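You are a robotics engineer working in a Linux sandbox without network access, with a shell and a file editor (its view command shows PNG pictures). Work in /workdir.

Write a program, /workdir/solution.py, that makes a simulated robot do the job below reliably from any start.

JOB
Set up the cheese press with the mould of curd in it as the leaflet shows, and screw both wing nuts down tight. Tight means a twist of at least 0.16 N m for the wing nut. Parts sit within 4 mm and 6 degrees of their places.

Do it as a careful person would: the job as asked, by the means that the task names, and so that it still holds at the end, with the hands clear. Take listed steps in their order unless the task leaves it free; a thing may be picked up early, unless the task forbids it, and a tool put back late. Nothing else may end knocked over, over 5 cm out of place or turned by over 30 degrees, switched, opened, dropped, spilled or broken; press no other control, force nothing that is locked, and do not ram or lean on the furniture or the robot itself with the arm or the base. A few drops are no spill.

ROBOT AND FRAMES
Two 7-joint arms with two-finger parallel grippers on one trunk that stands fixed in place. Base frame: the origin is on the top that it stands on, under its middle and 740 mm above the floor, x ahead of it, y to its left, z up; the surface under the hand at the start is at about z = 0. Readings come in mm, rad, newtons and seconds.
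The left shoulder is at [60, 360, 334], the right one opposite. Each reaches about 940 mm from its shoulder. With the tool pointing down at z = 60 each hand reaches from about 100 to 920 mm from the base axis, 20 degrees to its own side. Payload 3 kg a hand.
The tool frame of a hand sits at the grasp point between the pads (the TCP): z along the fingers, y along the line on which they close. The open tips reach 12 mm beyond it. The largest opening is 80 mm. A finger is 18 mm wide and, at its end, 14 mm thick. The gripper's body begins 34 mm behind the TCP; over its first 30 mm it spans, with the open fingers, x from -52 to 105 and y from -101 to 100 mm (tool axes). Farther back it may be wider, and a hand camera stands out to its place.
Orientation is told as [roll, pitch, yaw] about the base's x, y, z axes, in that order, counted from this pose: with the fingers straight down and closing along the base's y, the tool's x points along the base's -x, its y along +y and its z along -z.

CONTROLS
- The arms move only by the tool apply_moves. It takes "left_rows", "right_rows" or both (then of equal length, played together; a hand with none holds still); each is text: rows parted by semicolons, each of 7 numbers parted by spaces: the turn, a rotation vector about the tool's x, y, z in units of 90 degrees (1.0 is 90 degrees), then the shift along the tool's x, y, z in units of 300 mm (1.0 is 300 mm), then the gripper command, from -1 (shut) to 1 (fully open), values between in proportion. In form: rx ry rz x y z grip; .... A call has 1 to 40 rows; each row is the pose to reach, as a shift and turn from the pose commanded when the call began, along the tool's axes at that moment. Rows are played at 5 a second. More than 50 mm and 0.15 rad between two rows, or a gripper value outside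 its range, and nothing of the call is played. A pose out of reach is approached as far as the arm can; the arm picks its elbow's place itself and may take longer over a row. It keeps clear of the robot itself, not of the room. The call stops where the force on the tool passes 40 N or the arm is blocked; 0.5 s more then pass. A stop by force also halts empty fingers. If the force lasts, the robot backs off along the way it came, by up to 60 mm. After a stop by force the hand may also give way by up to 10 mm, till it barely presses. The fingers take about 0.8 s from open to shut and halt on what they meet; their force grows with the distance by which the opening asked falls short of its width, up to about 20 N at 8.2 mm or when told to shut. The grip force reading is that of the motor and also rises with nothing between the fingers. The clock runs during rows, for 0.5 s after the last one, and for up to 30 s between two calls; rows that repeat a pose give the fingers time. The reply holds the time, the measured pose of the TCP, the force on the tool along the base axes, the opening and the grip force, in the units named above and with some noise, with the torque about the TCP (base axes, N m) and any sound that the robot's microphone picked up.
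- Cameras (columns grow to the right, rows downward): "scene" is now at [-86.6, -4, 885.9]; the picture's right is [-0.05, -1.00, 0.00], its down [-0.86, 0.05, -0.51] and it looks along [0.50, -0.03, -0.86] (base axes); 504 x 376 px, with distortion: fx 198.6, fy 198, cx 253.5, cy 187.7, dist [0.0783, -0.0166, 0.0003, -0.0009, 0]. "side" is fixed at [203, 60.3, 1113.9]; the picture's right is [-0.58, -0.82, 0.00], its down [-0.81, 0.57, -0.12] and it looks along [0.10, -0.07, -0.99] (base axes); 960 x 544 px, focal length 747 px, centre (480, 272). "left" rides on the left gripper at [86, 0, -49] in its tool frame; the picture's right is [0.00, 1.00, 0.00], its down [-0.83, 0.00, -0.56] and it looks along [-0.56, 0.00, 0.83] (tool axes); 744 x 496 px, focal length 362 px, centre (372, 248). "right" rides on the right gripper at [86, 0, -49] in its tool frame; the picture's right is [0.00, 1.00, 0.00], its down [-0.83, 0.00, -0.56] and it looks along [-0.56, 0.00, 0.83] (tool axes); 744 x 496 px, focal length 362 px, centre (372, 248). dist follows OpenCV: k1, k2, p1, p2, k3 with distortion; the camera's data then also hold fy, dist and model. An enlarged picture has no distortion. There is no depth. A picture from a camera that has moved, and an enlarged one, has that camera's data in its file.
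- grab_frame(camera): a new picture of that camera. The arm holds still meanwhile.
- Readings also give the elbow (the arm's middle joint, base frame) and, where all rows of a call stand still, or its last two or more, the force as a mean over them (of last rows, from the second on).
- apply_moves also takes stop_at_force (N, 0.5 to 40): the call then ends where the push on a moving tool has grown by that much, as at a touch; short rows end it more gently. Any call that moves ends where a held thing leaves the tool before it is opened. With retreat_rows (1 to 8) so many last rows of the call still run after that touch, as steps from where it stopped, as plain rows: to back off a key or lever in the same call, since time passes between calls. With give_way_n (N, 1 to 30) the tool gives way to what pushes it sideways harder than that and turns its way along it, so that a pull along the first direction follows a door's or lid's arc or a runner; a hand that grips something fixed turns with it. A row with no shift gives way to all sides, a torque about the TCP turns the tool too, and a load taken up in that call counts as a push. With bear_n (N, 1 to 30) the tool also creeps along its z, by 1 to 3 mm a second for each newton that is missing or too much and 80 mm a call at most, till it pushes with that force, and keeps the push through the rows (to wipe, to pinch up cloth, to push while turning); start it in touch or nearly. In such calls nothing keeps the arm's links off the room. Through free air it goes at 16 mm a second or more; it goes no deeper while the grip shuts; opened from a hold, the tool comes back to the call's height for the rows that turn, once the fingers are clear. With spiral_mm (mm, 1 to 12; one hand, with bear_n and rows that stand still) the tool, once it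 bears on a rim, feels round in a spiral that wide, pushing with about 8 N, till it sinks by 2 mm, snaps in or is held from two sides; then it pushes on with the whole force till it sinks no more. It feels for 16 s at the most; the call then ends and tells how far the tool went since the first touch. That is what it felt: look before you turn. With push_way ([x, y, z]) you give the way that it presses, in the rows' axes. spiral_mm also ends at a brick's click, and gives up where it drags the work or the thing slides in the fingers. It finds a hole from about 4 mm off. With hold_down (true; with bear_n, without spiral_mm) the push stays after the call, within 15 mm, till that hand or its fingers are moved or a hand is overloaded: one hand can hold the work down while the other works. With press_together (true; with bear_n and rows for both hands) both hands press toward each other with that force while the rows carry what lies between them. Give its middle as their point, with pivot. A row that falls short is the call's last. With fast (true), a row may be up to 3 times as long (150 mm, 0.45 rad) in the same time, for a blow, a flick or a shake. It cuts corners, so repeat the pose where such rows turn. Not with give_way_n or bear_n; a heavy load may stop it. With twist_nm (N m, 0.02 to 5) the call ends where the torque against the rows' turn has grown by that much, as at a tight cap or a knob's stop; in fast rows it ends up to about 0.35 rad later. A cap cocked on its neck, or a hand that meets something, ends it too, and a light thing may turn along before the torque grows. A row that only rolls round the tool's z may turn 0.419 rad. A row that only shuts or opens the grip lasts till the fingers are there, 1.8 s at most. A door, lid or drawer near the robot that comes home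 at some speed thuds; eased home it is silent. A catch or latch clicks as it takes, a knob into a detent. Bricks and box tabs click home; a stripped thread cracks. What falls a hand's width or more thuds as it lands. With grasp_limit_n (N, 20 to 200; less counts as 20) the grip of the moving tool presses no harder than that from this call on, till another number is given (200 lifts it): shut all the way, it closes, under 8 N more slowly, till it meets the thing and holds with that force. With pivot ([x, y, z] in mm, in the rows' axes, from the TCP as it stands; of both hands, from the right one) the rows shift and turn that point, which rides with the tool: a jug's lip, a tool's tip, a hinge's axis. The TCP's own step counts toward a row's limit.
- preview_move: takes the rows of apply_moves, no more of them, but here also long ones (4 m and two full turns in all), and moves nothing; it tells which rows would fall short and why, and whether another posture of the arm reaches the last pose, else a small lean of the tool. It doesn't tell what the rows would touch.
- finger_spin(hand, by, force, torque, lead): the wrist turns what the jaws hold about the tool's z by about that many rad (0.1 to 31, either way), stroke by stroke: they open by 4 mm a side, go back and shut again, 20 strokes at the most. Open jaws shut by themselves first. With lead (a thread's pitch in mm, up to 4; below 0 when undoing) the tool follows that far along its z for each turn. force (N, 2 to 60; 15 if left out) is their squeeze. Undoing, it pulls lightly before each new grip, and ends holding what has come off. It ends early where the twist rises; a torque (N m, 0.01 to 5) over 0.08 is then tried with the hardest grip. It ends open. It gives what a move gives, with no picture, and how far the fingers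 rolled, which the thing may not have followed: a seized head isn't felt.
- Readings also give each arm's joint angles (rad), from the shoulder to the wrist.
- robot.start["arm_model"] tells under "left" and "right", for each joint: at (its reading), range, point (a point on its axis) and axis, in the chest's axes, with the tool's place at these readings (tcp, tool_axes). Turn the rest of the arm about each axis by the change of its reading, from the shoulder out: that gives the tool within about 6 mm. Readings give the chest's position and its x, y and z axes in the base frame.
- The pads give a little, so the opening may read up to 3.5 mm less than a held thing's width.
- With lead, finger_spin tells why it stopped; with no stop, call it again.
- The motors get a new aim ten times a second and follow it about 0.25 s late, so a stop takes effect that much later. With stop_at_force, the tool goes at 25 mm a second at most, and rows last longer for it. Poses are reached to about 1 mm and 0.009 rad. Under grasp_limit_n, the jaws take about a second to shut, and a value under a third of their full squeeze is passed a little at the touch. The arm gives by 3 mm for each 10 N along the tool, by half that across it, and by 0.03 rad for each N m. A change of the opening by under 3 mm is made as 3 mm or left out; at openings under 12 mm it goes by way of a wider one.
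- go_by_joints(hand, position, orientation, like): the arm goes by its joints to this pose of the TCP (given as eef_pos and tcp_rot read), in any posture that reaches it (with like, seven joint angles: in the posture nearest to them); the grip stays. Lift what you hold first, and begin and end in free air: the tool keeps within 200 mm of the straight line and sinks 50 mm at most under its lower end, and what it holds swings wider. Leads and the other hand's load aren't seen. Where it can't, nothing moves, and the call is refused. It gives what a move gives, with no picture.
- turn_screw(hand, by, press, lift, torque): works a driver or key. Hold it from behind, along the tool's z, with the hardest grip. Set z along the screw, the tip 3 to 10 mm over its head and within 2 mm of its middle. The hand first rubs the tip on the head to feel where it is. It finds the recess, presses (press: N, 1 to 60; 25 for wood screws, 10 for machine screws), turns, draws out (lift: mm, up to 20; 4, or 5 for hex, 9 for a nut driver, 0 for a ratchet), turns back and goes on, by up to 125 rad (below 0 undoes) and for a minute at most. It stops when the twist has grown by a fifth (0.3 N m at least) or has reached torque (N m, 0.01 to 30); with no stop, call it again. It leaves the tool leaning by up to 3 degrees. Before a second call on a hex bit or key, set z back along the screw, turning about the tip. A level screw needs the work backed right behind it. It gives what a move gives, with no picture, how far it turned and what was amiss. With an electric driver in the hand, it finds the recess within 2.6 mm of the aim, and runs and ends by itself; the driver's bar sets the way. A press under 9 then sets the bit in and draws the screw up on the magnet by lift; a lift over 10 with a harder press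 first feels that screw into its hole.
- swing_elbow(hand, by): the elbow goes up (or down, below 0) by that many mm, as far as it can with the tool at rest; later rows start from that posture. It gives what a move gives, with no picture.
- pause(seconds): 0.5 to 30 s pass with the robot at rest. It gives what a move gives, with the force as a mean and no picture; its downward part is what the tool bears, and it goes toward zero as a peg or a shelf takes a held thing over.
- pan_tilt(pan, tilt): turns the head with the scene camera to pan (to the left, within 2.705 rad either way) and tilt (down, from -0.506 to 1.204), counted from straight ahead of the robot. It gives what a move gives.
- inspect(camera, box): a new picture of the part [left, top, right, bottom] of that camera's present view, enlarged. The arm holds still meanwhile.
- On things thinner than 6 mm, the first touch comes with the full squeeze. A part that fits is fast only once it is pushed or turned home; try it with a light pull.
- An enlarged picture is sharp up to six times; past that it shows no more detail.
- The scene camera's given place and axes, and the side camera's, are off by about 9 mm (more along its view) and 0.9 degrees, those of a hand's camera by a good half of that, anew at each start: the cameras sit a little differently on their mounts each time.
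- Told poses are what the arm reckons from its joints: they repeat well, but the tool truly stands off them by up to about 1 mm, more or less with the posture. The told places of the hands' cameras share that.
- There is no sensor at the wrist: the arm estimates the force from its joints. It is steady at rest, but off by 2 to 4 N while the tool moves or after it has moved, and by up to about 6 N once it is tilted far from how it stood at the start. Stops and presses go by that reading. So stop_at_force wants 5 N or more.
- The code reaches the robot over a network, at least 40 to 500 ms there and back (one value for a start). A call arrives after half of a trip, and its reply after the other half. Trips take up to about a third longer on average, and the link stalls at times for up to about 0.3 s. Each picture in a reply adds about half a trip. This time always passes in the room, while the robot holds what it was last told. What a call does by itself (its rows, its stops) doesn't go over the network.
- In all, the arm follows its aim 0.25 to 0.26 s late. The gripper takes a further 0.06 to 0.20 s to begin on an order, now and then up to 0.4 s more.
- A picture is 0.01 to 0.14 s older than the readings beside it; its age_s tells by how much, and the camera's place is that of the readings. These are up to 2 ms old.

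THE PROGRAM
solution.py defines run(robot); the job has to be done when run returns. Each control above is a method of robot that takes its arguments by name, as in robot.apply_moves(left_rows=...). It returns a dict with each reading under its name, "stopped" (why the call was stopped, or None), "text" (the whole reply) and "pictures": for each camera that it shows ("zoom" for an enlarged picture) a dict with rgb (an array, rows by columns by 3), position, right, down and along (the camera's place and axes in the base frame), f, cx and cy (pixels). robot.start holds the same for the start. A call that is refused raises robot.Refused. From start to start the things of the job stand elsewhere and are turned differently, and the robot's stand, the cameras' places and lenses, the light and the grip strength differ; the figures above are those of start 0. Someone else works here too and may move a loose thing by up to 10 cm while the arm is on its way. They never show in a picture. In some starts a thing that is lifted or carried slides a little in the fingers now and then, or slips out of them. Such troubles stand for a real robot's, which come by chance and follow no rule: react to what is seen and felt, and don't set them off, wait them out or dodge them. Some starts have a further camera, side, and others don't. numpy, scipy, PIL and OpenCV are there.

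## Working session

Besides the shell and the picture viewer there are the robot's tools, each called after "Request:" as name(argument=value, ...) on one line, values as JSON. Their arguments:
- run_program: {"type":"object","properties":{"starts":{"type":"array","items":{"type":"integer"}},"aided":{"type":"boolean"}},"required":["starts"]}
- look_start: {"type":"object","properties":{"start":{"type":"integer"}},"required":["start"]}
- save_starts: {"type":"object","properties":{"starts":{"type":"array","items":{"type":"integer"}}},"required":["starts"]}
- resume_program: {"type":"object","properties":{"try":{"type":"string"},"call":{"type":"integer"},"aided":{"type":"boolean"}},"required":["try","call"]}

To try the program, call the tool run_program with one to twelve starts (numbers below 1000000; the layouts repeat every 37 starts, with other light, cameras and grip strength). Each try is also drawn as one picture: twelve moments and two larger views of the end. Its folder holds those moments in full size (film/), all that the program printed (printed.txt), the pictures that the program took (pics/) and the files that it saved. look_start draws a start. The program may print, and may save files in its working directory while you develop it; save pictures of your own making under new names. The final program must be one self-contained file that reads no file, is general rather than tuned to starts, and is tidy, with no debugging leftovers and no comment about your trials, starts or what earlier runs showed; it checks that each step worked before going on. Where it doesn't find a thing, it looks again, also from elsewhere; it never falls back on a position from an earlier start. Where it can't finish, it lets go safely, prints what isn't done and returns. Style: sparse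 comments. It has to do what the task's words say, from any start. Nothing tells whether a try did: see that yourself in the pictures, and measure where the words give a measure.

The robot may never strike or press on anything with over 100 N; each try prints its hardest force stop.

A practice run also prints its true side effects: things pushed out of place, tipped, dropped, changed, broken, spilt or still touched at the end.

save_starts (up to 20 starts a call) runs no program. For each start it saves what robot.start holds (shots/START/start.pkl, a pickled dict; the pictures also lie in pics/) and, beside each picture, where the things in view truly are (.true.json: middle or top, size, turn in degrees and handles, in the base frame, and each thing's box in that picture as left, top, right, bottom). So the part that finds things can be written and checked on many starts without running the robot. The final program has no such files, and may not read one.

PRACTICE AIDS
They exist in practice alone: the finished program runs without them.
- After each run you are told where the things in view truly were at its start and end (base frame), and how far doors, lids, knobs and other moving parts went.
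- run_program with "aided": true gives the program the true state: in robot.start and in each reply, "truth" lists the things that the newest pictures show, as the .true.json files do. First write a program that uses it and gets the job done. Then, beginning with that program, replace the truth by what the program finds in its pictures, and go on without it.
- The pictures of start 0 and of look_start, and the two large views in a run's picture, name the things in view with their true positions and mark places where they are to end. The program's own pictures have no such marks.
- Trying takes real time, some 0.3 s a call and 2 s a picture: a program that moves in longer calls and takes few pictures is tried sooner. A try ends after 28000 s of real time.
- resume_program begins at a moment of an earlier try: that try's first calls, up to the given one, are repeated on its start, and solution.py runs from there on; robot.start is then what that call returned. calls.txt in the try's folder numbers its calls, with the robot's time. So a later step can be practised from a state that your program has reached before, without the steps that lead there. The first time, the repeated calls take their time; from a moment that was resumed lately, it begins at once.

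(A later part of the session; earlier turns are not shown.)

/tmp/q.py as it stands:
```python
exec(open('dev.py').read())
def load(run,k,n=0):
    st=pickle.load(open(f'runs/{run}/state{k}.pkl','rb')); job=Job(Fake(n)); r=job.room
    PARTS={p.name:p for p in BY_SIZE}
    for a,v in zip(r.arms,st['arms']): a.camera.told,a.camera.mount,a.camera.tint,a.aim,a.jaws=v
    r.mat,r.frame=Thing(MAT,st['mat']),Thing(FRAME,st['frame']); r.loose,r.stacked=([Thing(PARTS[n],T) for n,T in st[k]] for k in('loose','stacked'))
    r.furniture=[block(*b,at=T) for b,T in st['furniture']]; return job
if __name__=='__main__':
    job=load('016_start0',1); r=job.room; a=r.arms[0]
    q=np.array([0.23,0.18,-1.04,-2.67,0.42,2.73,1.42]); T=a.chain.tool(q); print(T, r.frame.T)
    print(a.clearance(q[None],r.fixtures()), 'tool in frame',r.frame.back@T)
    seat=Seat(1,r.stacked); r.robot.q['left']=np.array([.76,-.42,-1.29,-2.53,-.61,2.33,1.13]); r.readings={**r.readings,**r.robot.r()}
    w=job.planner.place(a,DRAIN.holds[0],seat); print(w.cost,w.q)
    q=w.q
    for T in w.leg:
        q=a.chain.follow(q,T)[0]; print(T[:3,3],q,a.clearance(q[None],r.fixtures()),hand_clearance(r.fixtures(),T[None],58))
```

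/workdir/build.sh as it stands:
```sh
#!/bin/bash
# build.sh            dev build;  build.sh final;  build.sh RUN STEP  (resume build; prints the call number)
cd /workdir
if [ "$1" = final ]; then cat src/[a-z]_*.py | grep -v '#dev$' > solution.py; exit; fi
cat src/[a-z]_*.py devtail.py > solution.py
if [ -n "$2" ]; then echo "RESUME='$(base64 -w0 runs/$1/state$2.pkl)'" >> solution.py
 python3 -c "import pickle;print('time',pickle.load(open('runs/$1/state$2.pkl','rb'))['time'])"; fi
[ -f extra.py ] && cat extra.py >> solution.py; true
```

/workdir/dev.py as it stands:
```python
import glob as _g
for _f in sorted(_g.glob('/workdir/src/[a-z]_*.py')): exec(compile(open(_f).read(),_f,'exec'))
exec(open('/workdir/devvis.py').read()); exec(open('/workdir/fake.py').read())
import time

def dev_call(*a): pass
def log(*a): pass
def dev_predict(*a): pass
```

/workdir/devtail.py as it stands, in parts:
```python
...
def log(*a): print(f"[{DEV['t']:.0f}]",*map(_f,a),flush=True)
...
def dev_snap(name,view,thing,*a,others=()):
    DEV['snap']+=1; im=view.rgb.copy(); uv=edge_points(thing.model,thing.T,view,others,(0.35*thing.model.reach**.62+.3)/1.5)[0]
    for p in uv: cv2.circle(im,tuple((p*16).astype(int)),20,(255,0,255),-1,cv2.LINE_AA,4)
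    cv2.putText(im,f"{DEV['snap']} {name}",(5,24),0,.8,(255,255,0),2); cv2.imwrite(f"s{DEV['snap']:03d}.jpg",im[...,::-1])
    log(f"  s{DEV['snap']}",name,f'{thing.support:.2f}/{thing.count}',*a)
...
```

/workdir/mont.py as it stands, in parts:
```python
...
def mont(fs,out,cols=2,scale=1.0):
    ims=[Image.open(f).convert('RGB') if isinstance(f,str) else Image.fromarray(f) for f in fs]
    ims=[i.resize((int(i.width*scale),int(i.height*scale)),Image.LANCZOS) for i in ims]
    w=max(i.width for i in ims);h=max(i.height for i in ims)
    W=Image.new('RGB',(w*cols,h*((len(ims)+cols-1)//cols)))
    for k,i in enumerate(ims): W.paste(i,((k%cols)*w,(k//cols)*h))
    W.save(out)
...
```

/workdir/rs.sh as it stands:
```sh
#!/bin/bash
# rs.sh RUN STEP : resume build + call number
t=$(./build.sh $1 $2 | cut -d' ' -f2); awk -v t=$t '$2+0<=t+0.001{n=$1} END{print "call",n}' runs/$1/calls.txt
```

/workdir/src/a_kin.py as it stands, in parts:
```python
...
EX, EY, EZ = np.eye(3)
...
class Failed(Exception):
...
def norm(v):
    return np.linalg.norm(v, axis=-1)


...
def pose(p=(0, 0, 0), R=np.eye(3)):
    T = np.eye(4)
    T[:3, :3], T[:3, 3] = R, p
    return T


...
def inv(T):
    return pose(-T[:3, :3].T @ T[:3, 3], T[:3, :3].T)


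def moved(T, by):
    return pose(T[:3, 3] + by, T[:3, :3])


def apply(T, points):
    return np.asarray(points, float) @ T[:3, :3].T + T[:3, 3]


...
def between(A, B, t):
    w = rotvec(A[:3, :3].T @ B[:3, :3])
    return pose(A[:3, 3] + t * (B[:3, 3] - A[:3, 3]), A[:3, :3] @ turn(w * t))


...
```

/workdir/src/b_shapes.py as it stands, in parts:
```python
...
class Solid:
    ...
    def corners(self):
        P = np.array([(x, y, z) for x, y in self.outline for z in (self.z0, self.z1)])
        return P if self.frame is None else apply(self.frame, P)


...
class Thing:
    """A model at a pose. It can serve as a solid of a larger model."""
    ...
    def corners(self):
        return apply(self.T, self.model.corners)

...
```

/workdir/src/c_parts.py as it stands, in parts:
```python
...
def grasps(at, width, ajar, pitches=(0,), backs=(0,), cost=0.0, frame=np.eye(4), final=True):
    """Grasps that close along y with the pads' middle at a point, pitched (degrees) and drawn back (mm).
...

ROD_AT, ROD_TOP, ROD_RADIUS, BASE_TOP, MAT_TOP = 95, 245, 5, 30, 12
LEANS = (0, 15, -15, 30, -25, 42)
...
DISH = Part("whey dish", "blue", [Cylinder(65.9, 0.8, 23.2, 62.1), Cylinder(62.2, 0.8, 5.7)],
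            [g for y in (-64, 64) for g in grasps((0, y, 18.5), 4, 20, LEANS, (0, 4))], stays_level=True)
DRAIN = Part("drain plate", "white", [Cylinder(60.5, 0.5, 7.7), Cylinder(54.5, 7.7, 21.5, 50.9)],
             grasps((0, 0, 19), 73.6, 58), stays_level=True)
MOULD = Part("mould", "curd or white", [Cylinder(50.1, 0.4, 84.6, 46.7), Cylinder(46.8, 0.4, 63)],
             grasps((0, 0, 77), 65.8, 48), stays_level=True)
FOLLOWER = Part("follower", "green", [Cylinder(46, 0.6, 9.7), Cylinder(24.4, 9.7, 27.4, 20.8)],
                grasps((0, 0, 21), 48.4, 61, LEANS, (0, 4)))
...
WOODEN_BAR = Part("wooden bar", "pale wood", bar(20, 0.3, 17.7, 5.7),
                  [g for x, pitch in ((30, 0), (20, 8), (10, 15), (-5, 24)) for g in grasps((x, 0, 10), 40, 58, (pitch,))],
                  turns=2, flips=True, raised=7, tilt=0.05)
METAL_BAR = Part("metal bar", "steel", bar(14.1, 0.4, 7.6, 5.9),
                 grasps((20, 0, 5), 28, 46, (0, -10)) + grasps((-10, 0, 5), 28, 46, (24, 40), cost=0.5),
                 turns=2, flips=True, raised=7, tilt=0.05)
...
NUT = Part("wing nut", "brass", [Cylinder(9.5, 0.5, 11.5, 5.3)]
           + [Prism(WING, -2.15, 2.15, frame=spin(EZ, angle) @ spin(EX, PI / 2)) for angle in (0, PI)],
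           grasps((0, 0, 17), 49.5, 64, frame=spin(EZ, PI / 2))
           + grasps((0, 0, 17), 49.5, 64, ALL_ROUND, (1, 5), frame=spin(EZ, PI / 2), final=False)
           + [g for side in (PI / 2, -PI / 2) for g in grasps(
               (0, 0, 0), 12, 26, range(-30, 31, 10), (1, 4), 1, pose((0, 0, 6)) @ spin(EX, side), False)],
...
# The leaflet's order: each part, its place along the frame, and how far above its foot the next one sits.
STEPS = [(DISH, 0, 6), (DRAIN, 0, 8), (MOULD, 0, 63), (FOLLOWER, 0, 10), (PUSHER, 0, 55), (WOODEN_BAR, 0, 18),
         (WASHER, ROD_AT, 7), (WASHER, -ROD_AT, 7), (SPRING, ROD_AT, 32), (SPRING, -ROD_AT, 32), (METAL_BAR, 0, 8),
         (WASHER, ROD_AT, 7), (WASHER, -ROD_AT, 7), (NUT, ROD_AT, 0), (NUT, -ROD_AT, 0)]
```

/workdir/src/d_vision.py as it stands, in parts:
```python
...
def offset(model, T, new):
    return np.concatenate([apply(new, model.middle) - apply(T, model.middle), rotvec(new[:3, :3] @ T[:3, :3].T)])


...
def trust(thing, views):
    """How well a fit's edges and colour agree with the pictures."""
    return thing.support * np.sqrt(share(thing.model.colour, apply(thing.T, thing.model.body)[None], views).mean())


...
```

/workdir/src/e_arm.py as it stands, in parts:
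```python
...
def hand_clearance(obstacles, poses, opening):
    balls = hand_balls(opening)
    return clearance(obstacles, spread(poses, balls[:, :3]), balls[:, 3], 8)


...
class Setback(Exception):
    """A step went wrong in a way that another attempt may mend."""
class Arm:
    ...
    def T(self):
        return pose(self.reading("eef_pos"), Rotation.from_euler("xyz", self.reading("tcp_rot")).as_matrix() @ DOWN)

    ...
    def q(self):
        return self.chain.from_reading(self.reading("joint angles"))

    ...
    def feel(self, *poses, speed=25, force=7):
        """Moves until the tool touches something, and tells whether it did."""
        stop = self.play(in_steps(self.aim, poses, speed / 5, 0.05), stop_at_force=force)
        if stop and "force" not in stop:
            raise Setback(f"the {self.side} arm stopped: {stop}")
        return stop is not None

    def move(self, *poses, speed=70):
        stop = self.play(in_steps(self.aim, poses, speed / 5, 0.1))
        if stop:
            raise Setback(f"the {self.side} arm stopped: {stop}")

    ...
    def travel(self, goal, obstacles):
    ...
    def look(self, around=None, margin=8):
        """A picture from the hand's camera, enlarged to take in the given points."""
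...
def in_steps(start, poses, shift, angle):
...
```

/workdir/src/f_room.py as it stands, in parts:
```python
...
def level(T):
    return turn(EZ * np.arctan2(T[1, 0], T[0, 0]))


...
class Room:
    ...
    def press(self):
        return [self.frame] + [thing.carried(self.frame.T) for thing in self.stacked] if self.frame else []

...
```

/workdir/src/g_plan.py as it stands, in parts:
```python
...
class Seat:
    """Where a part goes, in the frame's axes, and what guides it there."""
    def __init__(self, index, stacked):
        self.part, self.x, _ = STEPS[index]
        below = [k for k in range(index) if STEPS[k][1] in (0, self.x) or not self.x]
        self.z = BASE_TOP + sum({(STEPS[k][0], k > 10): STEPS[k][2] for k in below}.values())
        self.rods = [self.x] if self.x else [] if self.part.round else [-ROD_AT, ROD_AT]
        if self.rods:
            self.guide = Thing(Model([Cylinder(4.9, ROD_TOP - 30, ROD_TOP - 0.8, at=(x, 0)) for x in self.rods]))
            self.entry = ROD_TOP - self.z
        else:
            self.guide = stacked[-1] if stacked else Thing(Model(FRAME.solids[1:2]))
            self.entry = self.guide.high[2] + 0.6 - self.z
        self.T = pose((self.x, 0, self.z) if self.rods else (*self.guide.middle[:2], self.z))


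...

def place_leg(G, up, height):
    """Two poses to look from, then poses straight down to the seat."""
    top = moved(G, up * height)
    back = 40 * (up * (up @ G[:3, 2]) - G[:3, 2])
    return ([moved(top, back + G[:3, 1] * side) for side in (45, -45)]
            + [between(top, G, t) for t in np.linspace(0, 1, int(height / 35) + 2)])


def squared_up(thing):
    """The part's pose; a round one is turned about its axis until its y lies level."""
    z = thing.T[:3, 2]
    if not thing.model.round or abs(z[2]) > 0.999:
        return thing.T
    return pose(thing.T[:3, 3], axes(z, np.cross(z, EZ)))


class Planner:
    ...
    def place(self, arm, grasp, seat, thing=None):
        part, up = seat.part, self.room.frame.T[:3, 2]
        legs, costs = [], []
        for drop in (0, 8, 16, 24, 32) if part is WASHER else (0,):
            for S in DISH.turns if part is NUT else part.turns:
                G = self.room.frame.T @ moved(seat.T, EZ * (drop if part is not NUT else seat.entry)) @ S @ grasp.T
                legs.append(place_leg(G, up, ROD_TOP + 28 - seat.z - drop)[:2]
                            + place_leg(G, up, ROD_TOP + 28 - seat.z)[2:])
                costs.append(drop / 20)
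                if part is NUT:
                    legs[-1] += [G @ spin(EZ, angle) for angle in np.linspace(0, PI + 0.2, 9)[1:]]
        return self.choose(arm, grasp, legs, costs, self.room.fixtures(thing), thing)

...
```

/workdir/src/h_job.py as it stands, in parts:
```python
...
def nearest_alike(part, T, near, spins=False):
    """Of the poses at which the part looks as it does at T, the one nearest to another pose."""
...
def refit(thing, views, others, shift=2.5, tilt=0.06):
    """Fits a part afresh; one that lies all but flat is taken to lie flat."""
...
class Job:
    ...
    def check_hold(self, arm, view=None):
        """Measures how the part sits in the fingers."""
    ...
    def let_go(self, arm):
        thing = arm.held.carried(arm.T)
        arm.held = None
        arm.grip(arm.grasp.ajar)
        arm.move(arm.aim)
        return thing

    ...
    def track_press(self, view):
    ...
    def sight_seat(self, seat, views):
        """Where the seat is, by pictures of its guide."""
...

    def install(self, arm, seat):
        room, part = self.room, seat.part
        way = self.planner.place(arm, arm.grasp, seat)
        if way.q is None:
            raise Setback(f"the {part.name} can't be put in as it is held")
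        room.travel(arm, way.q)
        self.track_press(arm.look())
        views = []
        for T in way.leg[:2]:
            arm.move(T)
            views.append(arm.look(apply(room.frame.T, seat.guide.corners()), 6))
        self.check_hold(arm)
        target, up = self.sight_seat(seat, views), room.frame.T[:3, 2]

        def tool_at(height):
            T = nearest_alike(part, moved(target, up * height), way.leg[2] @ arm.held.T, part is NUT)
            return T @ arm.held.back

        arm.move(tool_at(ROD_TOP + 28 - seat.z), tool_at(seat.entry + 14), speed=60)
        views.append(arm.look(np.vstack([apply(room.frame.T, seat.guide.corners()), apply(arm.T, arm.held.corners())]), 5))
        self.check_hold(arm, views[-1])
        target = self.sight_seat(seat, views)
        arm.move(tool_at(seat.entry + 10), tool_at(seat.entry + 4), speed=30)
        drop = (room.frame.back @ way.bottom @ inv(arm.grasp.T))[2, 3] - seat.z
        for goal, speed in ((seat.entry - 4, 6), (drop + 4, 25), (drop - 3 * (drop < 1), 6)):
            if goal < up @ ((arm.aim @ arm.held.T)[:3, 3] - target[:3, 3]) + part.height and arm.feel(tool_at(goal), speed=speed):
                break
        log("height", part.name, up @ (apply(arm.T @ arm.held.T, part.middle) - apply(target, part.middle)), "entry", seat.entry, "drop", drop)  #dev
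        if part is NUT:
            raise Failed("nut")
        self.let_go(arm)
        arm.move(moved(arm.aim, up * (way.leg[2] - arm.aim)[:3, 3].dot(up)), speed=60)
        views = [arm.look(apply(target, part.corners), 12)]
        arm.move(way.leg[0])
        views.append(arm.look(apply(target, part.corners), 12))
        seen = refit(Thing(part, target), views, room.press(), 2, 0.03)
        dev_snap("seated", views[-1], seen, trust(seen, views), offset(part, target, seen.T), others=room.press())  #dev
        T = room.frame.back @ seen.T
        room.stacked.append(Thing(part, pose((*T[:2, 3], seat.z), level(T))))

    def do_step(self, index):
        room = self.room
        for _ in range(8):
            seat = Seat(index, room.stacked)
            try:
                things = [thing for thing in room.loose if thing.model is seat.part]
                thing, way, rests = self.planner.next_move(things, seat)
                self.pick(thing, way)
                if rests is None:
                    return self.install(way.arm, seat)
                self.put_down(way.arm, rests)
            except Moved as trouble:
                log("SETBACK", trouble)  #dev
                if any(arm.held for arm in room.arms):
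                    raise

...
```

Request:
resume_program(try="015_start0", call=67)

```text
start 0: the program crashed; ended at 310 s after 156 calls; force stops 0; side effects: press bar is still touched; picture: runs/017_start0/film.png
truly, at the start (base frame, mm): cheese press frame middle [318.0, 40.0, 135.0], turned -90.0 degrees; whey dish middle [305.0, 325.0, 24.0], turned -90.0 degrees; drain plate middle [462.0, 325.0, 23.0], turned -90.0 degrees; mould of curd middle [472.0, -225.0, 55.0], turned -90.0 degrees; round follower middle [285.0, -220.0, 26.0], turned -90.0 degrees; pusher block middle [442.0, -374.0, 40.0], turned 29.0 degrees; wooden press bar middle [380.0, 208.0, 31.0], turned 0.0 degrees; metal top bar middle [380.0, -128.0, 26.0], turned 0.0 degrees; thick washer middle [260.0, -320.0, 24.0], turned -90.0 degrees; thick washer middle [366.0, -320.0, 24.0], turned -90.0 degrees; pressure spring middle [194.0, 180.0, 16.0], turned -24.0 degrees; thick washer middle [313.0, -320.0, 24.0], turned -90.0 degrees; thick washer middle [419.0, -320.0, 24.0], turned -90.0 degrees; pressure spring middle [336.0, 449.0, 28.0], turned -32.0 degrees; wing nut middle [420.0, 427.0, 24.0], turned -90.0 degrees; wing nut middle [490.0, 427.0, 24.0], turned -90.0 degrees
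truly, at the end (base frame, mm): cheese press frame middle [318.0, 40.0, 135.0], turned -90.0 degrees; whey dish middle [319.0, 40.0, 55.0], turned 119.0 degrees; drain plate middle [320.0, 39.0, 59.0], turned -77.0 degrees; mould of curd middle [321.0, 39.0, 98.0], turned -77.0 degrees; round follower middle [320.0, 39.0, 125.0], turned -31.0 degrees; pusher block middle [319.0, 39.0, 148.0], turned 100.0 degrees; wooden press bar middle [365.0, 41.0, 293.0], turned -89.0 degrees; metal top bar middle [380.0, -128.0, 26.0], turned 0.0 degrees; thick washer middle [260.0, -320.0, 24.0], turned -90.0 degrees; thick washer middle [366.0, -320.0, 24.0], turned -90.0 degrees; pressure spring middle [194.0, 180.0, 16.0], turned -24.0 degrees; thick washer middle [313.0, -320.0, 24.0], turned -90.0 degrees; thick washer middle [419.0, -320.0, 24.0], turned -90.0 degrees; pressure spring middle [336.0, 449.0, 28.0], turned -32.0 degrees; wing nut middle [420.0, 427.0, 24.0], turned -90.0 degrees; wing nut middle [490.0, 427.0, 24.0], turned -90.0 degrees
1  -0.06 -0.  ]
[227]   s25 guide 0.50/689 [ 0.03  0.34  0.91 -0.   -0.   -0.  ]
[231]   s26 hold 0.50/133 0.50 0.50 [-0.09 -0.   -0.04  0.05 -0.25  0.  ] [-0.11  0.01 -0.06  0.06 -0.34  0.  ]
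[231]   s27 guide 0.48/889 [ 0.07  0.25  0.87  0.    0.   -0.  ]
[237] height follower -2.86 entry 22.20 drop -0.00
[244]   s28 seated 0.67/296 0.65 [-1.09  1.   -8.23 -0.11 -0.1   0.  ]
[244] === STEP 4 pusher
[253]   s29 locate 0.83/83 0.75
[254]   s30 locate 0.77/83 0.70
[254] pick pusher right [ 442.36 -374.11   39.28] tilt 0.00
[259] opening 39.90 39.80
[262]   s31 hold 0.70/73 0.70 0.71 [-0.37  1.21 -0.62 -0.15 -0.39 -0.  ] [-0.27  1.22 -0.72 -0.13 -0.47  0.  ]
[265]   s32 press 0.48/559 [ 1.14  0.02  0.    0.   -0.   -0.15]
[269]   s33 hold 0.68/73 0.68 0.69 [ 0.07  0.01 -0.04  0.02 -0.07  0.  ] [ 0.08  0.01 -0.05  0.02 -0.08  0.  ]
[269]   s34 guide 0.23/578 [-2.71 -1.43 -1.67  0.    0.    0.  ]
[273]   s35 hold 0.62/71 0.62 0.63 [ 0.16  0.   -0.07 -0.01  0.02 -0.  ] [ 0.16  0.   -0.08 -0.02  0.04 -0.  ]
[273]   s36 guide 0.23/757 [-2.57 -1.36 -2.04  0.    0.    0.  ]
[279] height pusher -3.44 entry 18.00 drop -0.00
[286]   s37 seated 0.82/113 0.74 [ 1.13  0.22 -6.38 -0.11 -0.1  -0.  ]
[286] === STEP 5 wooden bar
[296]   s38 locate 0.97/65 0.81
[298]   s39 locate 0.90/65 0.74
[298] pick wooden bar left [380.96 208.72  31.34] tilt 0.00
[303] opening 39.90 40
[306]   s40 hold 0.92/22 0.92 0.90 [ 0.    0.34 -0.16 -0.02 -0.03 -0.33] [ 0.    0.36 -0.16 -0.04 -0.01 -0.37]
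[308]   posture left [-0.05 -0.1  -0.39 -2.4  -0.27  2.41  0.11] got [-0.13 -0.1  -0.31 -2.39 -0.25  2.4   0.1 ]
[309]   s41 press 0.00/0 [0. 0. 0. 0. 0. 0.]
[309] SETBACK the press isn't where it was
Traceback (most recent call last):
  File "solution.py", line 1737, in run
    dev_job(robot).run()  #dev
    ~~~~~~~~~~~~~~~~~~^^
  File "solution.py", line 1733, in run
    self.do_step(index)
    ~~~~~~~~~~~~^^^^^^^
  File "solution.py", line 1719, in do_step
    return self.install(way.arm, seat)
           ~~~~~~~~~~~~^^^^^^^^^^^^^^^
  File "solution.py", line 1676, in install
    self.track_press(arm.look())
    ~~~~~~~~~~~~~~~~^^^^^^^^^^^^
  File "solution.py", line 1658, in track_press
    raise Moved("the press isn't where it was")
<run_path>.Moved: the press isn't where it was
```

```bash
cd /workdir; grep -v "hold\|locate" runs/017_start0/printed.txt | head -40; python3 -c "
exec(open('dev.py').read())
mont(['runs/017_start0/s%03d.jpg'%k for k in (9,18,28,34,37,41)],'v/m.jpg',3,0.6)"; cat mont.py
```

```text
[107] === STEP 1 drain plate
[116]   s3 search 0.48/253 0.28
[116] pick drain plate right [462.78 325.93  23.65] tilt 0.00
[125] opening 73.30 73.60
[131]   posture right [ 1.51  0.11 -0.42 -1.92 -0.24  2.07 -0.8 ] got [ 1.45  0.11 -0.36 -1.92 -0.24  2.07 -0.79]
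[133]   posture right [ 1.77 -0.39 -0.7  -2.46 -0.29  2.13 -0.82] got [ 1.71 -0.37 -0.63 -2.46 -0.26  2.14 -0.84]
[133]   s5 press 0.60/193 [-0.75 -0.34 -0.    0.   -0.    0.31]
[136]   s7 guide 0.58/583 [ 0.4  -0.01  0.67  0.   -0.   -0.  ]
[141]   s9 guide 0.55/747 [ 0.45 -0.02  0.68  0.    0.   -0.  ]
[147]   stop apply_moves the force on the tool changed by as much as was as [ 0.6 -1.   0.2]
[147] height drain plate -0.12 entry 17.80 drop 0.00
[155]   s10 seated 0.55/571 0.46 [ 0.81  1.39 -0.26 -0.11 -0.1  -0.  ]
[155] === STEP 2 mould
[162] pick mould right [ 472.35 -224.29   55.1 ] tilt 0.00
[171] opening 66.30 65.80
[177]   s14 press 0.55/386 [ 1.95 -0.11  0.    0.   -0.   -0.25]
[180]   s16 guide 0.55/930 [-0.4  -0.02  0.78 -0.    0.    0.  ]
[185]   s18 guide 0.53/1238 [-0.4  -0.06  0.77 -0.    0.    0.  ]
[191]   stop apply_moves the force on the tool changed by as much as was as [ 0.1 -0.4  0.2]
[191] height mould 0.11 entry 14.10 drop -0.00
[199]   s19 seated 0.61/331 0.54 [ 0.96 -2.57  0.14 -0.11 -0.1   0.  ]
[199] === STEP 3 follower
[213] pick follower left [ 285.4  -220.24   26.32] tilt 0.00
[218] opening 48.20 48.40
[224]   s23 press 0.57/349 [-0.63 -0.29  0.   -0.   -0.    0.13]
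[227]   s25 guide 0.50/689 [ 0.03  0.34  0.91 -0.   -0.   -0.  ]
[231]   s27 guide 0.48/889 [ 0.07  0.25  0.87  0.    0.   -0.  ]
[237] height follower -2.86 entry 22.20 drop -0.00
[244]   s28 seated 0.67/296 0.65 [-1.09  1.   -8.23 -0.11 -0.1   0.  ]
[244] === STEP 4 pusher
[254] pick pusher right [ 442.36 -374.11   39.28] tilt 0.00
[259] opening 39.90 39.80
[265]   s32 press 0.48/559 [ 1.14  0.02  0.    0.   -0.   -0.15]
[269]   s34 guide 0.23/578 [-2.71 -1.43 -1.67  0.    0.    0.  ]
[273]   s36 guide 0.23/757 [-2.57 -1.36 -2.04  0.    0.    0.  ]
[279] height pusher -3.44 entry 18.00 drop -0.00
[286]   s37 seated 0.82/113 0.74 [ 1.13  0.22 -6.38 -0.11 -0.1  -0.  ]
[286] === STEP 5 wooden bar
[298] pick wooden bar left [380.96 208.72  31.34] tilt 0.00
[303] opening 39.90 40
import sys
from PIL import Image
def mont(fs,out,cols=2,scale=1.0):
    ims=[Image.open(f).convert('RGB') if isinstance(f,str) else Image.fromarray(f) for f in fs]
    ims=[i.resize((int(i.width*scale),int(i.height*scale)),Image.LANCZOS) for i in ims]
    w=max(i.width for i in ims);h=max(i.height for i in ims)
    W=Image.new('RGB',(w*cols,h*((len(ims)+cols-1)//cols)))
    for k,i in enumerate(ims): W.paste(i,((k%cols)*w,(k//cols)*h))
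    W.save(out)
if __name__=='__main__':
    mont(sys.argv[4:],sys.argv[1],int(sys.argv[2]),float(sys.argv[3]))
```

View /workdir/v/m.jpg

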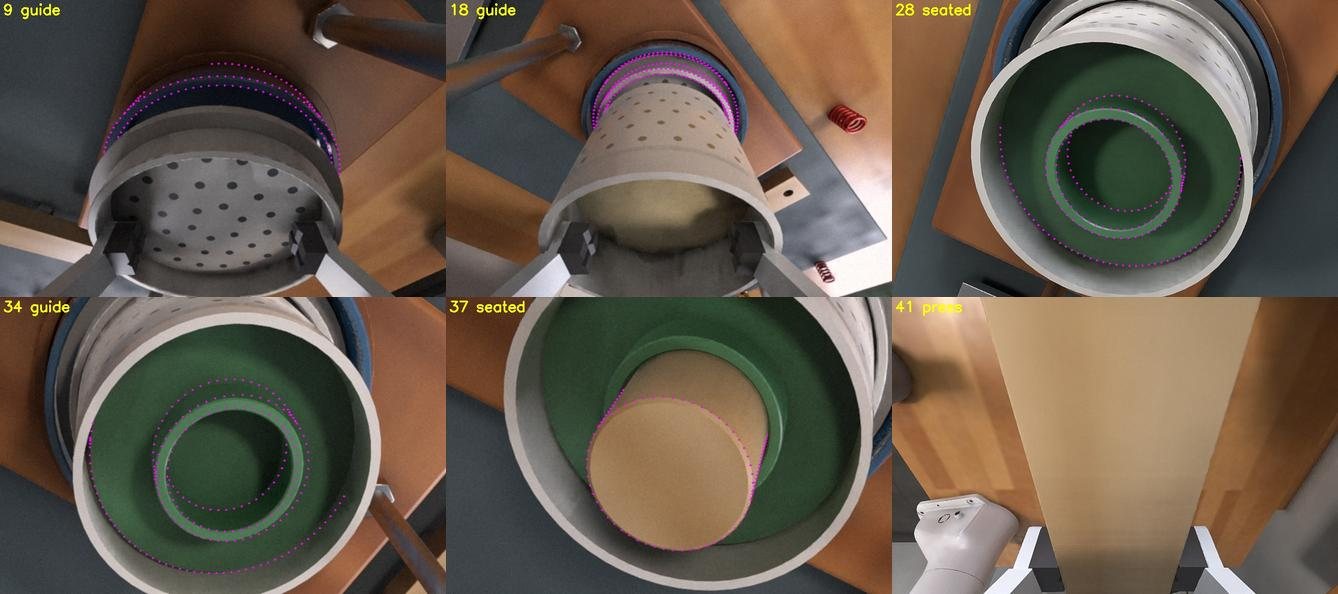

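```bash
cd /workdir; cat /tmp/plan_all.txt | cut -c1-330; python3 - <<'E'
s=open('src/c_parts.py').read()
s=s.replace("""                  [g for x, pitch in ((30, 0), (20, 8), (10, 15), (-5, 24)) for g in grasps((x, 0, 10), 40, 58, (pitch,))],
""","""                  grasps((-16, 0, 13), 40, 58, (28,)) + grasps((-22, 0, 12), 40, 58, (18,), cost=0.3),
""")
s=s.replace("""grasps((20, 0, 5), 28, 46, (0, -10)) + grasps((-10, 0, 5), 28, 46, (24, 40), cost=0.5),""",
"""grasps((-12, 0, 4), 28, 46, (26,)) + grasps((-20, 0, 4), 28, 46, (0, 12), cost=0.6),""")
s=s.replace("[(DISH, 0, 6), (DRAIN, 0, 8), (MOULD, 0, 63),","[(DISH, 0, 5.5), (DRAIN, 0, 8), (MOULD, 0, 55),").replace("95, 245, 5, 30, 12","95, 245, 5, 30.5, 12")
open('src/c_parts.py','w').write(s)
s=open('src/g_plan.py').read()
s=s.replace("""        self.z = BASE_TOP + sum({(STEPS[k][0], k > 10): STEPS[k][2] for k in below}.values())
""","""        self.z = stacked[below[-1]].T[2, 3] + STEPS[below[-1]][2] if below else BASE_TOP
""")
a=s.index("def place_leg"); b=s.index("def squared_up")
s=s[:a]+'''def place_leg(G, up, height, sights):
    """Poses to look from, each so far along and across the hand, then poses straight down to the seat."""
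    top, across = moved(G, up * height), G[:3, 1]
    along = np.cross(up, across)
    looks = in_steps(top, [moved(top, along * -x + across * y) for x, y in sights], 1e3, 1)
    return looks + [between(top, G, t) for t in np.linspace(0, 1, int(height / 35) + 2)]


'''+s[b:]
open('src/g_plan.py','w').write(s)
E
```

```text
1  | whey r0.9p0>0.5 | drai l1.1p0>0.7 | moul r0.6p0>0.4 | foll l1.0p0>0.7 | push l0.6p0>0.3 | wood l1.0p0>0.4 | wash l0.8p0>1.1d16 | wash r0.5p30>0.9d8 | spri l1.2p15>0.4 | spri FAIL@[197. 439.  10.] | meta l0.9p0>0.5 | wash l0.9p0>0.5d-0 | wash l0.9p0>0.8d-0 | wing l0.5p0>0.4 | wing l1.4p64~10 l1.2p0>0.4 20
2  | whey r0.9p0>0.6 | drai r1.3p0>0.6 | moul r0.6p0>0.4 | foll l0.9p0>0.7 | push l0.7p0>0.3 | wood l1.0p0>0.3 | wash l0.8p0>1.1d16 | wash r0.5p30>1.0d8 | spri l1.2p15>0.4 | spri l0.9p30>0.3 | meta l0.7p0>0.3 | wash l0.9p0>0.4d0 | wash l1.0p15>0.6d0 | wing FAIL@[427. 470.  11.] | wing FAIL@[500. 475.  12.] 20
3  | whey r0.8p15>0.9 | drai r1.1p0>1.8 | moul l0.9p0>0.7 | foll l1.5p15~0 l0.8p0>0.7 | push r0.7p0>0.8 | wood l1.2p0>0.3 | wash r0.7p30>0.8d8 | wash l1.0p0>1.3d16 | spri r1.6p15>0.3 | spri FAIL@[310. 440.  10.] | meta l1.6p0>0.4 | wash l1.4p0>0.8d-0 | wash l1.9p15>0.5d0 | wing l0.8p0>0.6 | wing l1.4p56~10 r1.5p0>0.8 24
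4  | whey r0.9p0>0.5 | drai r1.3p0>0.7 | moul r0.6p0>0.5 | foll l0.9p0>0.8 | push FAIL@[ 559. -355.   20.] | wood l1.0p0>0.3 | wash r0.5p30>1.0d8 | wash l0.8p0>1.1d16 | spri l1.2p15>0.4 | spri l2.1p15>0.3 | meta l0.7p0>0.4 | wash l1.0p15>0.7d-0 | wash l0.9p0>0.4d-0 | wing l0.8p0>0.9 | wing l1.0p64~17 l1.4p0>0.3 19
5  | whey r0.7p0>0.6 | drai l1.1p0>0.7 | moul r0.8p0>0.4 | foll l0.9p0>0.8 | push FAIL@[ 471. -418.   20.] | wood l1.0p0>0.4 | wash r0.5p30>0.9d8 | wash l0.8p0>1.3d16 | spri r0.7p15>0.5 | spri l0.5p15>0.4 | meta FAIL@[ 380. -128.   26.] | wash l0.9p0>0.7d0 | wash l0.9p0>0.8d0 | wing l0.8p0>0.7 | wing l1.0p56~10 l1.2p0>0.5 19
6  | whey l1.0p30>0.5 | drai l1.0p0~0 l1.9p0~0 l1.9p0~0 l1.9p0~0 | moul r0.5p0>0.5 | foll l1.3p0>1.4 | push FAIL@[ 566. -254.   20.] | wood l0.9p8>0.6 | wash l0.6p0>1.1d16 | wash r0.7p0>1.3d16 | spri FAIL@[193. 282.  10.] | spri FAIL@[309. 587.  10.] | meta r1.3p0>0.5 | wash l0.7p0>0.6d-0 | wash l0.7p15>0.7d8 | wing l0.7p72~17 l
/tmp/p.py:46: RuntimeWarning: invalid value encountered in arccos
  r.loose[r.loose.index(thing)]=Thing(seat.part,set_down(seat.part,R,apply(T,seat.part.middle)[None],r.mat)[0]); line+=f'~{np.degrees(np.arccos(T[2,2])):.0f}'
7  | whey r0.8p15>0.9 | drai r1.1p0>1.9 | moul l0.8p0>0.5 | foll l1.8p0>0.7 | push FAIL@[ 340. -450.   20.] | wood l1.2p0>0.3 | wash l0.9p0>1.4d16 | wash l0.9p15>1.1d16 | spri l1.6p15>0.5 | spri r1.4p30>0.5 | meta l1.5p0>0.4 | wash l1.0p0>0.8d8 | wash l1.4p-15>0.8d8 | wing l0.8p0>0.5 | wing l1.8p56~10 l0.7p32~nan l0.7p32~nan l0.
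8  | whey r0.8p15>0.9 | drai r1.1p0>1.8 | moul l0.9p0>0.7 | foll l1.4p0>0.7 | push FAIL@[526. -92.  20.] | wood l1.2p0>0.3 | wash r0.8p30>0.8d8 | wash l0.9p0>1.4d16 | spri r1.1p30>0.3 | spri l1.0p62>0.4 | meta l1.6p0>0.4 | wash l1.3p0>0.8d-0 | wash l2.1p15>0.5d0 | wing l0.8p0>0.5 | wing l1.6p0>0.6 18
9  | whey r0.6p0>1.3 | drai l1.2p0>0.7 | moul l0.9p0>0.3 | foll l1.7p0>0.9 | push r0.4p15>0.3 | wood l0.7p8>0.5 | wash l0.9p0>1.1d16 | wash l0.9p15>1.2d16 | spri r0.7p30>0.5 | spri FAIL@[265. 433.  10.] | meta FAIL@[ 330. -178.   26.] | wash r0.8p15>0.7d0 | wash l1.4p-15>0.6d0 | wing l0.8p0>0.6 | wing FAIL@[367. 417.  10.] 21
11  | whey r1.0p15>0.8 | drai l0.7p0>0.4 | moul r0.5p0~0 l0.6p0>0.4 | foll r1.4p42~0 r0.8p0~0 r0.8p0~0 r0.8p0~0 | push r1.0p15>0.5 | wood r0.4p8>0.6 | wash r0.7p0>1.1d16 | wash r0.5p30>1.0d8 | spri l0.5p0>0.6 | spri r0.7p30>0.5 | meta r1.3p0>0.9 | wash r1.0p15>0.4d0 | wash r1.1p30>0.7d-0 | wing r0.8p0~90 l0.6p0~90 r1.0p64~17 r0.
12  | whey r0.7p15>0.9 | drai r0.9p0~0 r0.9p0~0 r0.9p0~0 r0.9p0~0 | moul r0.4p0>1.3 | foll r2.4p42~0 r1.5p0>1.7 | push r0.7p15>0.4 | wood l0.9p0>0.5 | wash r0.6p30>0.8d8 | wash r0.8p30>1.1d8 | spri r0.6p15>1.0 | spri r0.7p0>0.8 | meta l1.8p0>0.6 | wash r1.3p30>0.7d-0 | wash r1.4p42>0.8d0 | wing l1.0p0>0.4 | wing r1.1p16~nan l1.6
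13  | whey r0.7p15>0.9 | drai r0.9p0>1.3 | moul r0.9p0>0.7 | foll l2.0p42~0 l1.7p0>0.9 | push FAIL@[ 509. -559.   20.] | wood l0.6p0>0.4 | wash r0.5p30>0.7d8 | wash r0.6p15>1.2d16 | spri r0.7p15>0.3 | spri r0.8p-25>0.6 | meta r1.8p0>0.7 | wash r0.8p30>0.7d0 | wash r1.3p42>0.6d0 | wing l0.9p0>0.5 | wing FAIL@[380. 321.  11.] 22
14  | whey r0.8p0>1.2 | drai r2.2p0>1.5 | moul r0.7p0>0.3 | foll l1.2p15~0 l1.0p0>0.7 | push r0.5p0>0.4 | wood l1.0p0>0.4 | wash l0.8p0>1.1d16 | wash l0.8p0>1.4d16 | spri r1.4p-25>0.4 | spri FAIL@[343. 487.  10.] | meta r1.5p0>0.5 | wash l0.9p0>0.8d-0 | wash l0.9p0>0.9d8 | wing l0.8p0>0.3 | wing l1.2p56~10 l1.2p0>0.5 25
```

```bash
cd /workdir; pkill -f /tmp/p.py; python3 - <<'E'
s=open('src/g_plan.py').read()
a=s.index("def place_leg"); b=s.index("def squared_up")
s=s[:a]+'''def place_leg(G, up, height, sights):
    """Poses to look from, each so far ahead of and beside the top pose, then poses straight down to the seat."""
    top, across = moved(G, up * height), G[:3, 1]
    ahead = np.cross(across, up)
    return ([moved(top, ahead * x + across * y) for x, y in sights]
            + [between(top, G, t) for t in np.linspace(0, 1, int(height / 35) + 2)])


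'''+s[b:]
s=s.replace("""        self.T = pose((self.x, 0, self.z) if self.rods""","""        self.sights = [(0, 50), (130, 50), (130, -50), (0, -50)] if len(self.rods) > 1 else [(40, 45), (40, -45)]
        self.T = pose((self.x, 0, self.z) if self.rods""")
s=s.replace("""                legs.append(place_leg(G, up, ROD_TOP + 28 - seat.z - drop)[:2]
                            + place_leg(G, up, ROD_TOP + 28 - seat.z)[2:])
""","""                legs.append(place_leg(G, up, ROD_TOP + 28 - seat.z - drop, seat.sights))
""")
s=s.replace("np.linspace(0, 1, int(height / 35) + 2)])","np.linspace(0, 1, 8)])")
open('src/g_plan.py','w').write(s)
E
python3 - <<'E'
import numpy as np
DOWN=np.diag([-1.,1,-1]); print(np.cross(DOWN[:,1],[0,0,1]), 'tool x',DOWN[:,0])
E
```

```text
[1. 0. 0.] tool x [-1.  0.  0.]
```

```bash
cd /workdir; python3 - <<'E'
s=open('src/g_plan.py').read()
s=s.replace("[(40, 45), (40, -45)]","[(0, 45), (0, -45)]")
s=s.replace("""    return ([moved(top, ahead * x + across * y) for x, y in sights]""","""    return ([moved(top, ahead * (x - 30 * G[:3, 2] @ ahead) + across * y) for x, y in sights]""")
open('src/g_plan.py','w').write(s)
s=open('src/h_job.py').read()
a=s.index("    def install(self"); b=s.index("    def do_step")
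s=s[:a]+'''    def install(self, arm, seat):
        room, part = self.room, seat.part
        way = self.planner.place(arm, arm.grasp, seat)
        if way.q is None:
            raise Setback(f"the {part.name} can't be put in as it is held")
        room.travel(arm, way.q)
        self.track_press(arm.look())
        views, top = [], way.leg[len(seat.sights)]
        for T in way.leg[:len(seat.sights)]:
            arm.move(T)
            marks = [apply(room.frame.T @ seat.guide.T, solid.corners()) for solid in seat.guide.model.solids]
            if seat.rods:
                marks = [min(marks, key=lambda points: norm(points.mean(0) - apply(T, (40, 0, 0))))]
            views.append(arm.look(np.vstack(marks), 6))
        self.check_hold(arm)
        target, up = self.sight_seat(seat, views), room.frame.T[:3, 2]

        def tool_at(height):
            T = nearest_alike(part, moved(target, up * height), top @ arm.held.T, part is NUT)
            return T @ arm.held.back

        arm.move(tool_at(ROD_TOP + 28 - seat.z), tool_at(seat.entry + 10), speed=60)
        views.append(arm.look(np.vstack([*marks, apply(arm.T, arm.held.corners())]), 5))
        self.check_hold(arm, views[-1])
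        target = self.sight_seat(seat, views)
        arm.move(tool_at(seat.entry + 7), tool_at(seat.entry + 3), speed=30)
        dev_hook(self, arm, seat, locals())  #dev
        drop = (room.frame.back @ way.bottom @ inv(arm.grasp.T))[2, 3] - seat.z
        for goal, speed in ((seat.entry - 5, 6), (drop + 4, 25), (drop - 3 * (drop < 1), 6)):
            if goal < up @ (apply(arm.aim @ arm.held.T, part.middle) - apply(target, part.middle)) and arm.feel(tool_at(goal), speed=speed):
                break
        log("height", part.name, up @ (apply(arm.T @ arm.held.T, part.middle) - apply(target, part.middle)), "entry", seat.entry, "drop", drop)  #dev
        if part is NUT:
            raise Failed("nut")
        self.let_go(arm)
        arm.move(moved(arm.aim, up * (top - arm.aim)[:3, 3].dot(up)), speed=60)
        views = [arm.look(apply(target, part.corners), 12)]
        arm.move(way.leg[0])
        views.append(arm.look(apply(target, part.corners), 12))
        seen = refit(Thing(part, target), views, room.press(), 2, 0.03)
        dev_snap("seated", views[-1], seen, trust(seen, views), offset(part, target, seen.T), others=room.press())  #dev
        T = room.frame.back @ seen.T
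        room.stacked.append(Thing(part, pose((*T[:2, 3], T[2, 3] if part is FOLLOWER else seat.z), level(T))))

'''+s[b:]
open('src/h_job.py','w').write(s)
E
cat >> devtail.py <<'E'
def dev_hook(*a): pass
E
./rs.sh 017_start0 3; tail -3 runs/017_start0/calls.txt
```

```text
call 135
221 307.7 s go_by_joints
222 309.4 s go_by_joints
223 309.5 s grab_frame
```

Request:
resume_program(try="017_start0", call=135)

```text
start 0: the program crashed; ended at 288 s after 70 calls; force stops 0; side effects: none; picture: runs/018_start0/film.png
truly, at the start (base frame, mm): cheese press frame middle [318.0, 40.0, 135.0], turned -90.0 degrees; whey dish middle [305.0, 325.0, 24.0], turned -90.0 degrees; drain plate middle [462.0, 325.0, 23.0], turned -90.0 degrees; mould of curd middle [472.0, -225.0, 55.0], turned -90.0 degrees; round follower middle [285.0, -220.0, 26.0], turned -90.0 degrees; pusher block middle [442.0, -374.0, 40.0], turned 29.0 degrees; wooden press bar middle [380.0, 208.0, 31.0], turned 0.0 degrees; metal top bar middle [380.0, -128.0, 26.0], turned 0.0 degrees; thick washer middle [260.0, -320.0, 24.0], turned -90.0 degrees; thick washer middle [366.0, -320.0, 24.0], turned -90.0 degrees; pressure spring middle [194.0, 180.0, 16.0], turned -24.0 degrees; thick washer middle [313.0, -320.0, 24.0], turned -90.0 degrees; thick washer middle [419.0, -320.0, 24.0], turned -90.0 degrees; pressure spring middle [336.0, 449.0, 28.0], turned -32.0 degrees; wing nut middle [420.0, 427.0, 24.0], turned -90.0 degrees; wing nut middle [490.0, 427.0, 24.0], turned -90.0 degrees
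truly, at the end (base frame, mm): cheese press frame middle [318.0, 40.0, 135.0], turned -90.0 degrees; whey dish middle [319.0, 40.0, 55.0], turned 119.0 degrees; drain plate middle [320.0, 39.0, 59.0], turned -77.0 degrees; mould of curd middle [321.0, 39.0, 98.0], turned -77.0 degrees; round follower middle [321.0, 40.0, 125.0], turned 3.0 degrees; pusher block middle [321.0, 40.0, 148.0], turned 100.0 degrees; wooden press bar middle [380.0, 208.0, 31.0], turned 0.0 degrees; metal top bar middle [380.0, -128.0, 26.0], turned 0.0 degrees; thick washer middle [260.0, -320.0, 24.0], turned -90.0 degrees; thick washer middle [366.0, -320.0, 24.0], turned -90.0 degrees; pressure spring middle [194.0, 180.0, 16.0], turned -24.0 degrees; thick washer middle [313.0, -320.0, 24.0], turned -90.0 degrees; thick washer middle [419.0, -320.0, 24.0], turned -90.0 degrees; pressure spring middle [336.0, 449.0, 28.0], turned -32.0 degrees; wing nut middle [420.0, 427.0, 24.0], turned -90.0 degrees; wing nut middle [490.0, 427.0, 24.0], turned -90.0 degrees
 ] [-0.59  0.47 -0.13  0.08 -0.31  0.  ]
[226]   s4 press 0.57/395 [-0.78 -0.26  0.   -0.   -0.   -0.04]
[229]   s5 hold 0.58/150 0.58 0.58 [ 0.44 -0.03  0.07 -0.2  -0.41 -0.  ] [ 0.44 -0.03  0.07 -0.21 -0.46 -0.  ]
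[229]   s6 guide 0.52/634 [ 0.04  0.47  1.21  0.   -0.   -0.  ]
[233]   s7 hold 0.53/149 0.53 0.53 [-0.05  0.02  0.05  0.04 -0.05  0.  ] [-0.06  0.02  0.06  0.05 -0.06  0.  ]
[233]   s8 guide 0.47/835 [0.09 0.41 1.12 0.   0.   0.  ]
[240]   stop apply_moves the force on the tool changed by as much as was as [ 2.  -0.5  1.8]
[240] height follower -0.33 entry 30.20 drop -0.00
[246]   s9 seated 0.55/307 0.54 [-0.08  0.33 -0.48 -0.11 -0.1  -0.  ]
[246] === STEP 4 pusher
[255]   s10 locate 0.84/83 0.79
[256]   s11 locate 0.77/83 0.72
[256] pick pusher right [ 442.21 -373.68   39.52] tilt 0.00
[261] opening 39.90 39.80
[264]   s12 hold 0.70/72 0.70 0.70 [-0.73  1.14 -0.41  0.02 -0.53 -0.  ] [-0.68  1.15 -0.47  0.03 -0.61 -0.  ]
[266]   posture right [ 0.19 -0.14  0.32 -2.51  0.05  2.38  0.57] got [ 0.14 -0.14  0.38 -2.51  0.06  2.38  0.57]
[268]   s13 press 0.52/566 [ 1.13  0.02  0.   -0.   -0.    0.02]
[272]   s14 hold 0.73/72 0.73 0.73 [ 0.06  0.01 -0.03  0.01 -0.05  0.  ] [ 0.06  0.01 -0.04  0.01 -0.06  0.  ]
[272]   s15 guide 0.42/576 [-0.47  0.1  -0.21  0.    0.   -0.  ]
[276]   s16 hold 0.72/71 0.72 0.72 [ 0.1  -0.01 -0.03 -0.01  0.07 -0.  ] [ 0.12 -0.01 -0.03 -0.    0.07 -0.  ]
[276]   s17 guide 0.44/753 [-0.5   0.08 -0.17 -0.   -0.   -0.  ]
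[282]   stop apply_moves the force on the tool changed by as much as was as [ 0.7 -0.1  1. ]
[282] height pusher 0.21 entry 18.00 drop -0.00
[288]   s18 seated 0.74/135 0.67 [ 0.69  0.12 -0.15 -0.11 -0.1  -0.  ]
[288] === STEP 5 wooden bar
Traceback (most recent call last):
  File "solution.py", line 1741, in run
    dev_job(robot).run()  #dev
    ~~~~~~~~~~~~~~~~~~^^
  File "solution.py", line 1737, in run
    self.do_step(index)
    ~~~~~~~~~~~~^^^^^^^
  File "solution.py", line 1720, in do_step
    thing, way, rests = self.planner.next_move(things, seat)
                        ~~~~~~~~~~~~~~~~~~~~~~^^^^^^^^^^^^^^
  File "solution.py", line 1513, in next_move
    raise Setback(f"no arm can take the {part.name} where it lies")
<run_path>.Setback: no arm can take the wooden bar where it lies
```

```bash
cd /workdir; cat > /tmp/q2.py <<'E'
exec(open('/tmp/q.py').read().split("if __name__")[0])
job=load('018_start0',5); r=job.room; P=job.planner
seat=Seat(5,r.stacked); th=[t for t in r.loose if t.model is WOODEN_BAR][0]
print(seat.z)
for at in (-10,-16,-22,-28,-34):
  for p in (0,10,18,24,28,32):
    for z in (13,):
        g=grasps((at,0,z),40,58,(p,))[0]
        own=hand_clearance([Thing(WOODEN_BAR)],g.T[None],58)[0]
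        cs=[hand_clearance(r.press(),(r.frame.T@moved(seat.T,EZ*d)@g.T)[None],58)[0] for d in (0,10,20,30)]
        print(at,p,'own %.1f'%own,np.round(cs,1),'hole x %.0f'%apply(inv(g.T),(-95,0,18))[0])
E
OMP_NUM_THREADS=1 python3 /tmp/q2.py
```

```text
164.63849711378538
-10 0 own 7.8 [-21.9 -19.6  -9.6   0.4] hole x 85
-10 10 own 7.8 [-14.6  -4.7   5.2   8. ] hole x 85
-10 18 own 7.8 [-0.5  8.   8.   8. ] hole x 82
-10 24 own 7.8 [5.7 8.  8.  8. ] hole x 80
-10 28 own 6.1 [5.8 8.  8.  8. ] hole x 77
-10 32 own 1.8 [-0.3  8.   8.   8. ] hole x 75
-16 0 own 7.8 [-15.9 -15.4  -8.1   1.3] hole x 79
-16 10 own 7.8 [-14.8  -4.8   5.2   8. ] hole x 79
-16 18 own 7.8 [-3.4  6.2  8.   8. ] hole x 77
-16 24 own 7.8 [6.7 8.  8.  8. ] hole x 74
-16 28 own 6.1 [7.8 8.  8.  8. ] hole x 72
-16 32 own 1.8 [3.4 8.  8.  8. ] hole x 70
-22 0 own 7.8 [-9.9 -9.7 -4.6  3.5] hole x 73
-22 10 own 7.8 [-14.8  -4.8   5.2   8. ] hole x 73
-22 18 own 7.8 [-4.6  5.4  8.   8. ] hole x 71
-22 24 own 7.8 [3.9 8.  8.  8. ] hole x 69
-22 28 own 6.1 [8. 8. 8. 8.] hole x 67
-22 32 own 1.8 [7.4 8.  8.  8. ] hole x 65
-28 0 own 7.8 [-7.6 -3.7 -0.   6.8] hole x 67
-28 10 own 7.8 [-12.3  -3.6   5.9   8. ] hole x 67
-28 18 own 7.8 [-4.6  5.4  8.   8. ] hole x 65
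-28 24 own 7.8 [2.3 8.  8.  8. ] hole x 63
-28 28 own 6.1 [7.6 8.  8.  8. ] hole x 62
-28 32 own 1.8 [8. 8. 8. 8.] hole x 59
-34 0 own 7.8 [-4.5  2.2  5.1  8. ] hole x 61
-34 10 own 7.8 [-7.6 -0.8  7.9  8. ] hole x 61
-34 18 own 7.8 [-4.6  5.4  8.   8. ] hole x 60
-34 24 own 7.8 [1.9 8.  8.  8. ] hole x 58
-34 28 own 6.1 [6.1 8.  8.  8. ] hole x 56
-34 32 own 1.8 [8. 8. 8. 8.] hole x 54
```

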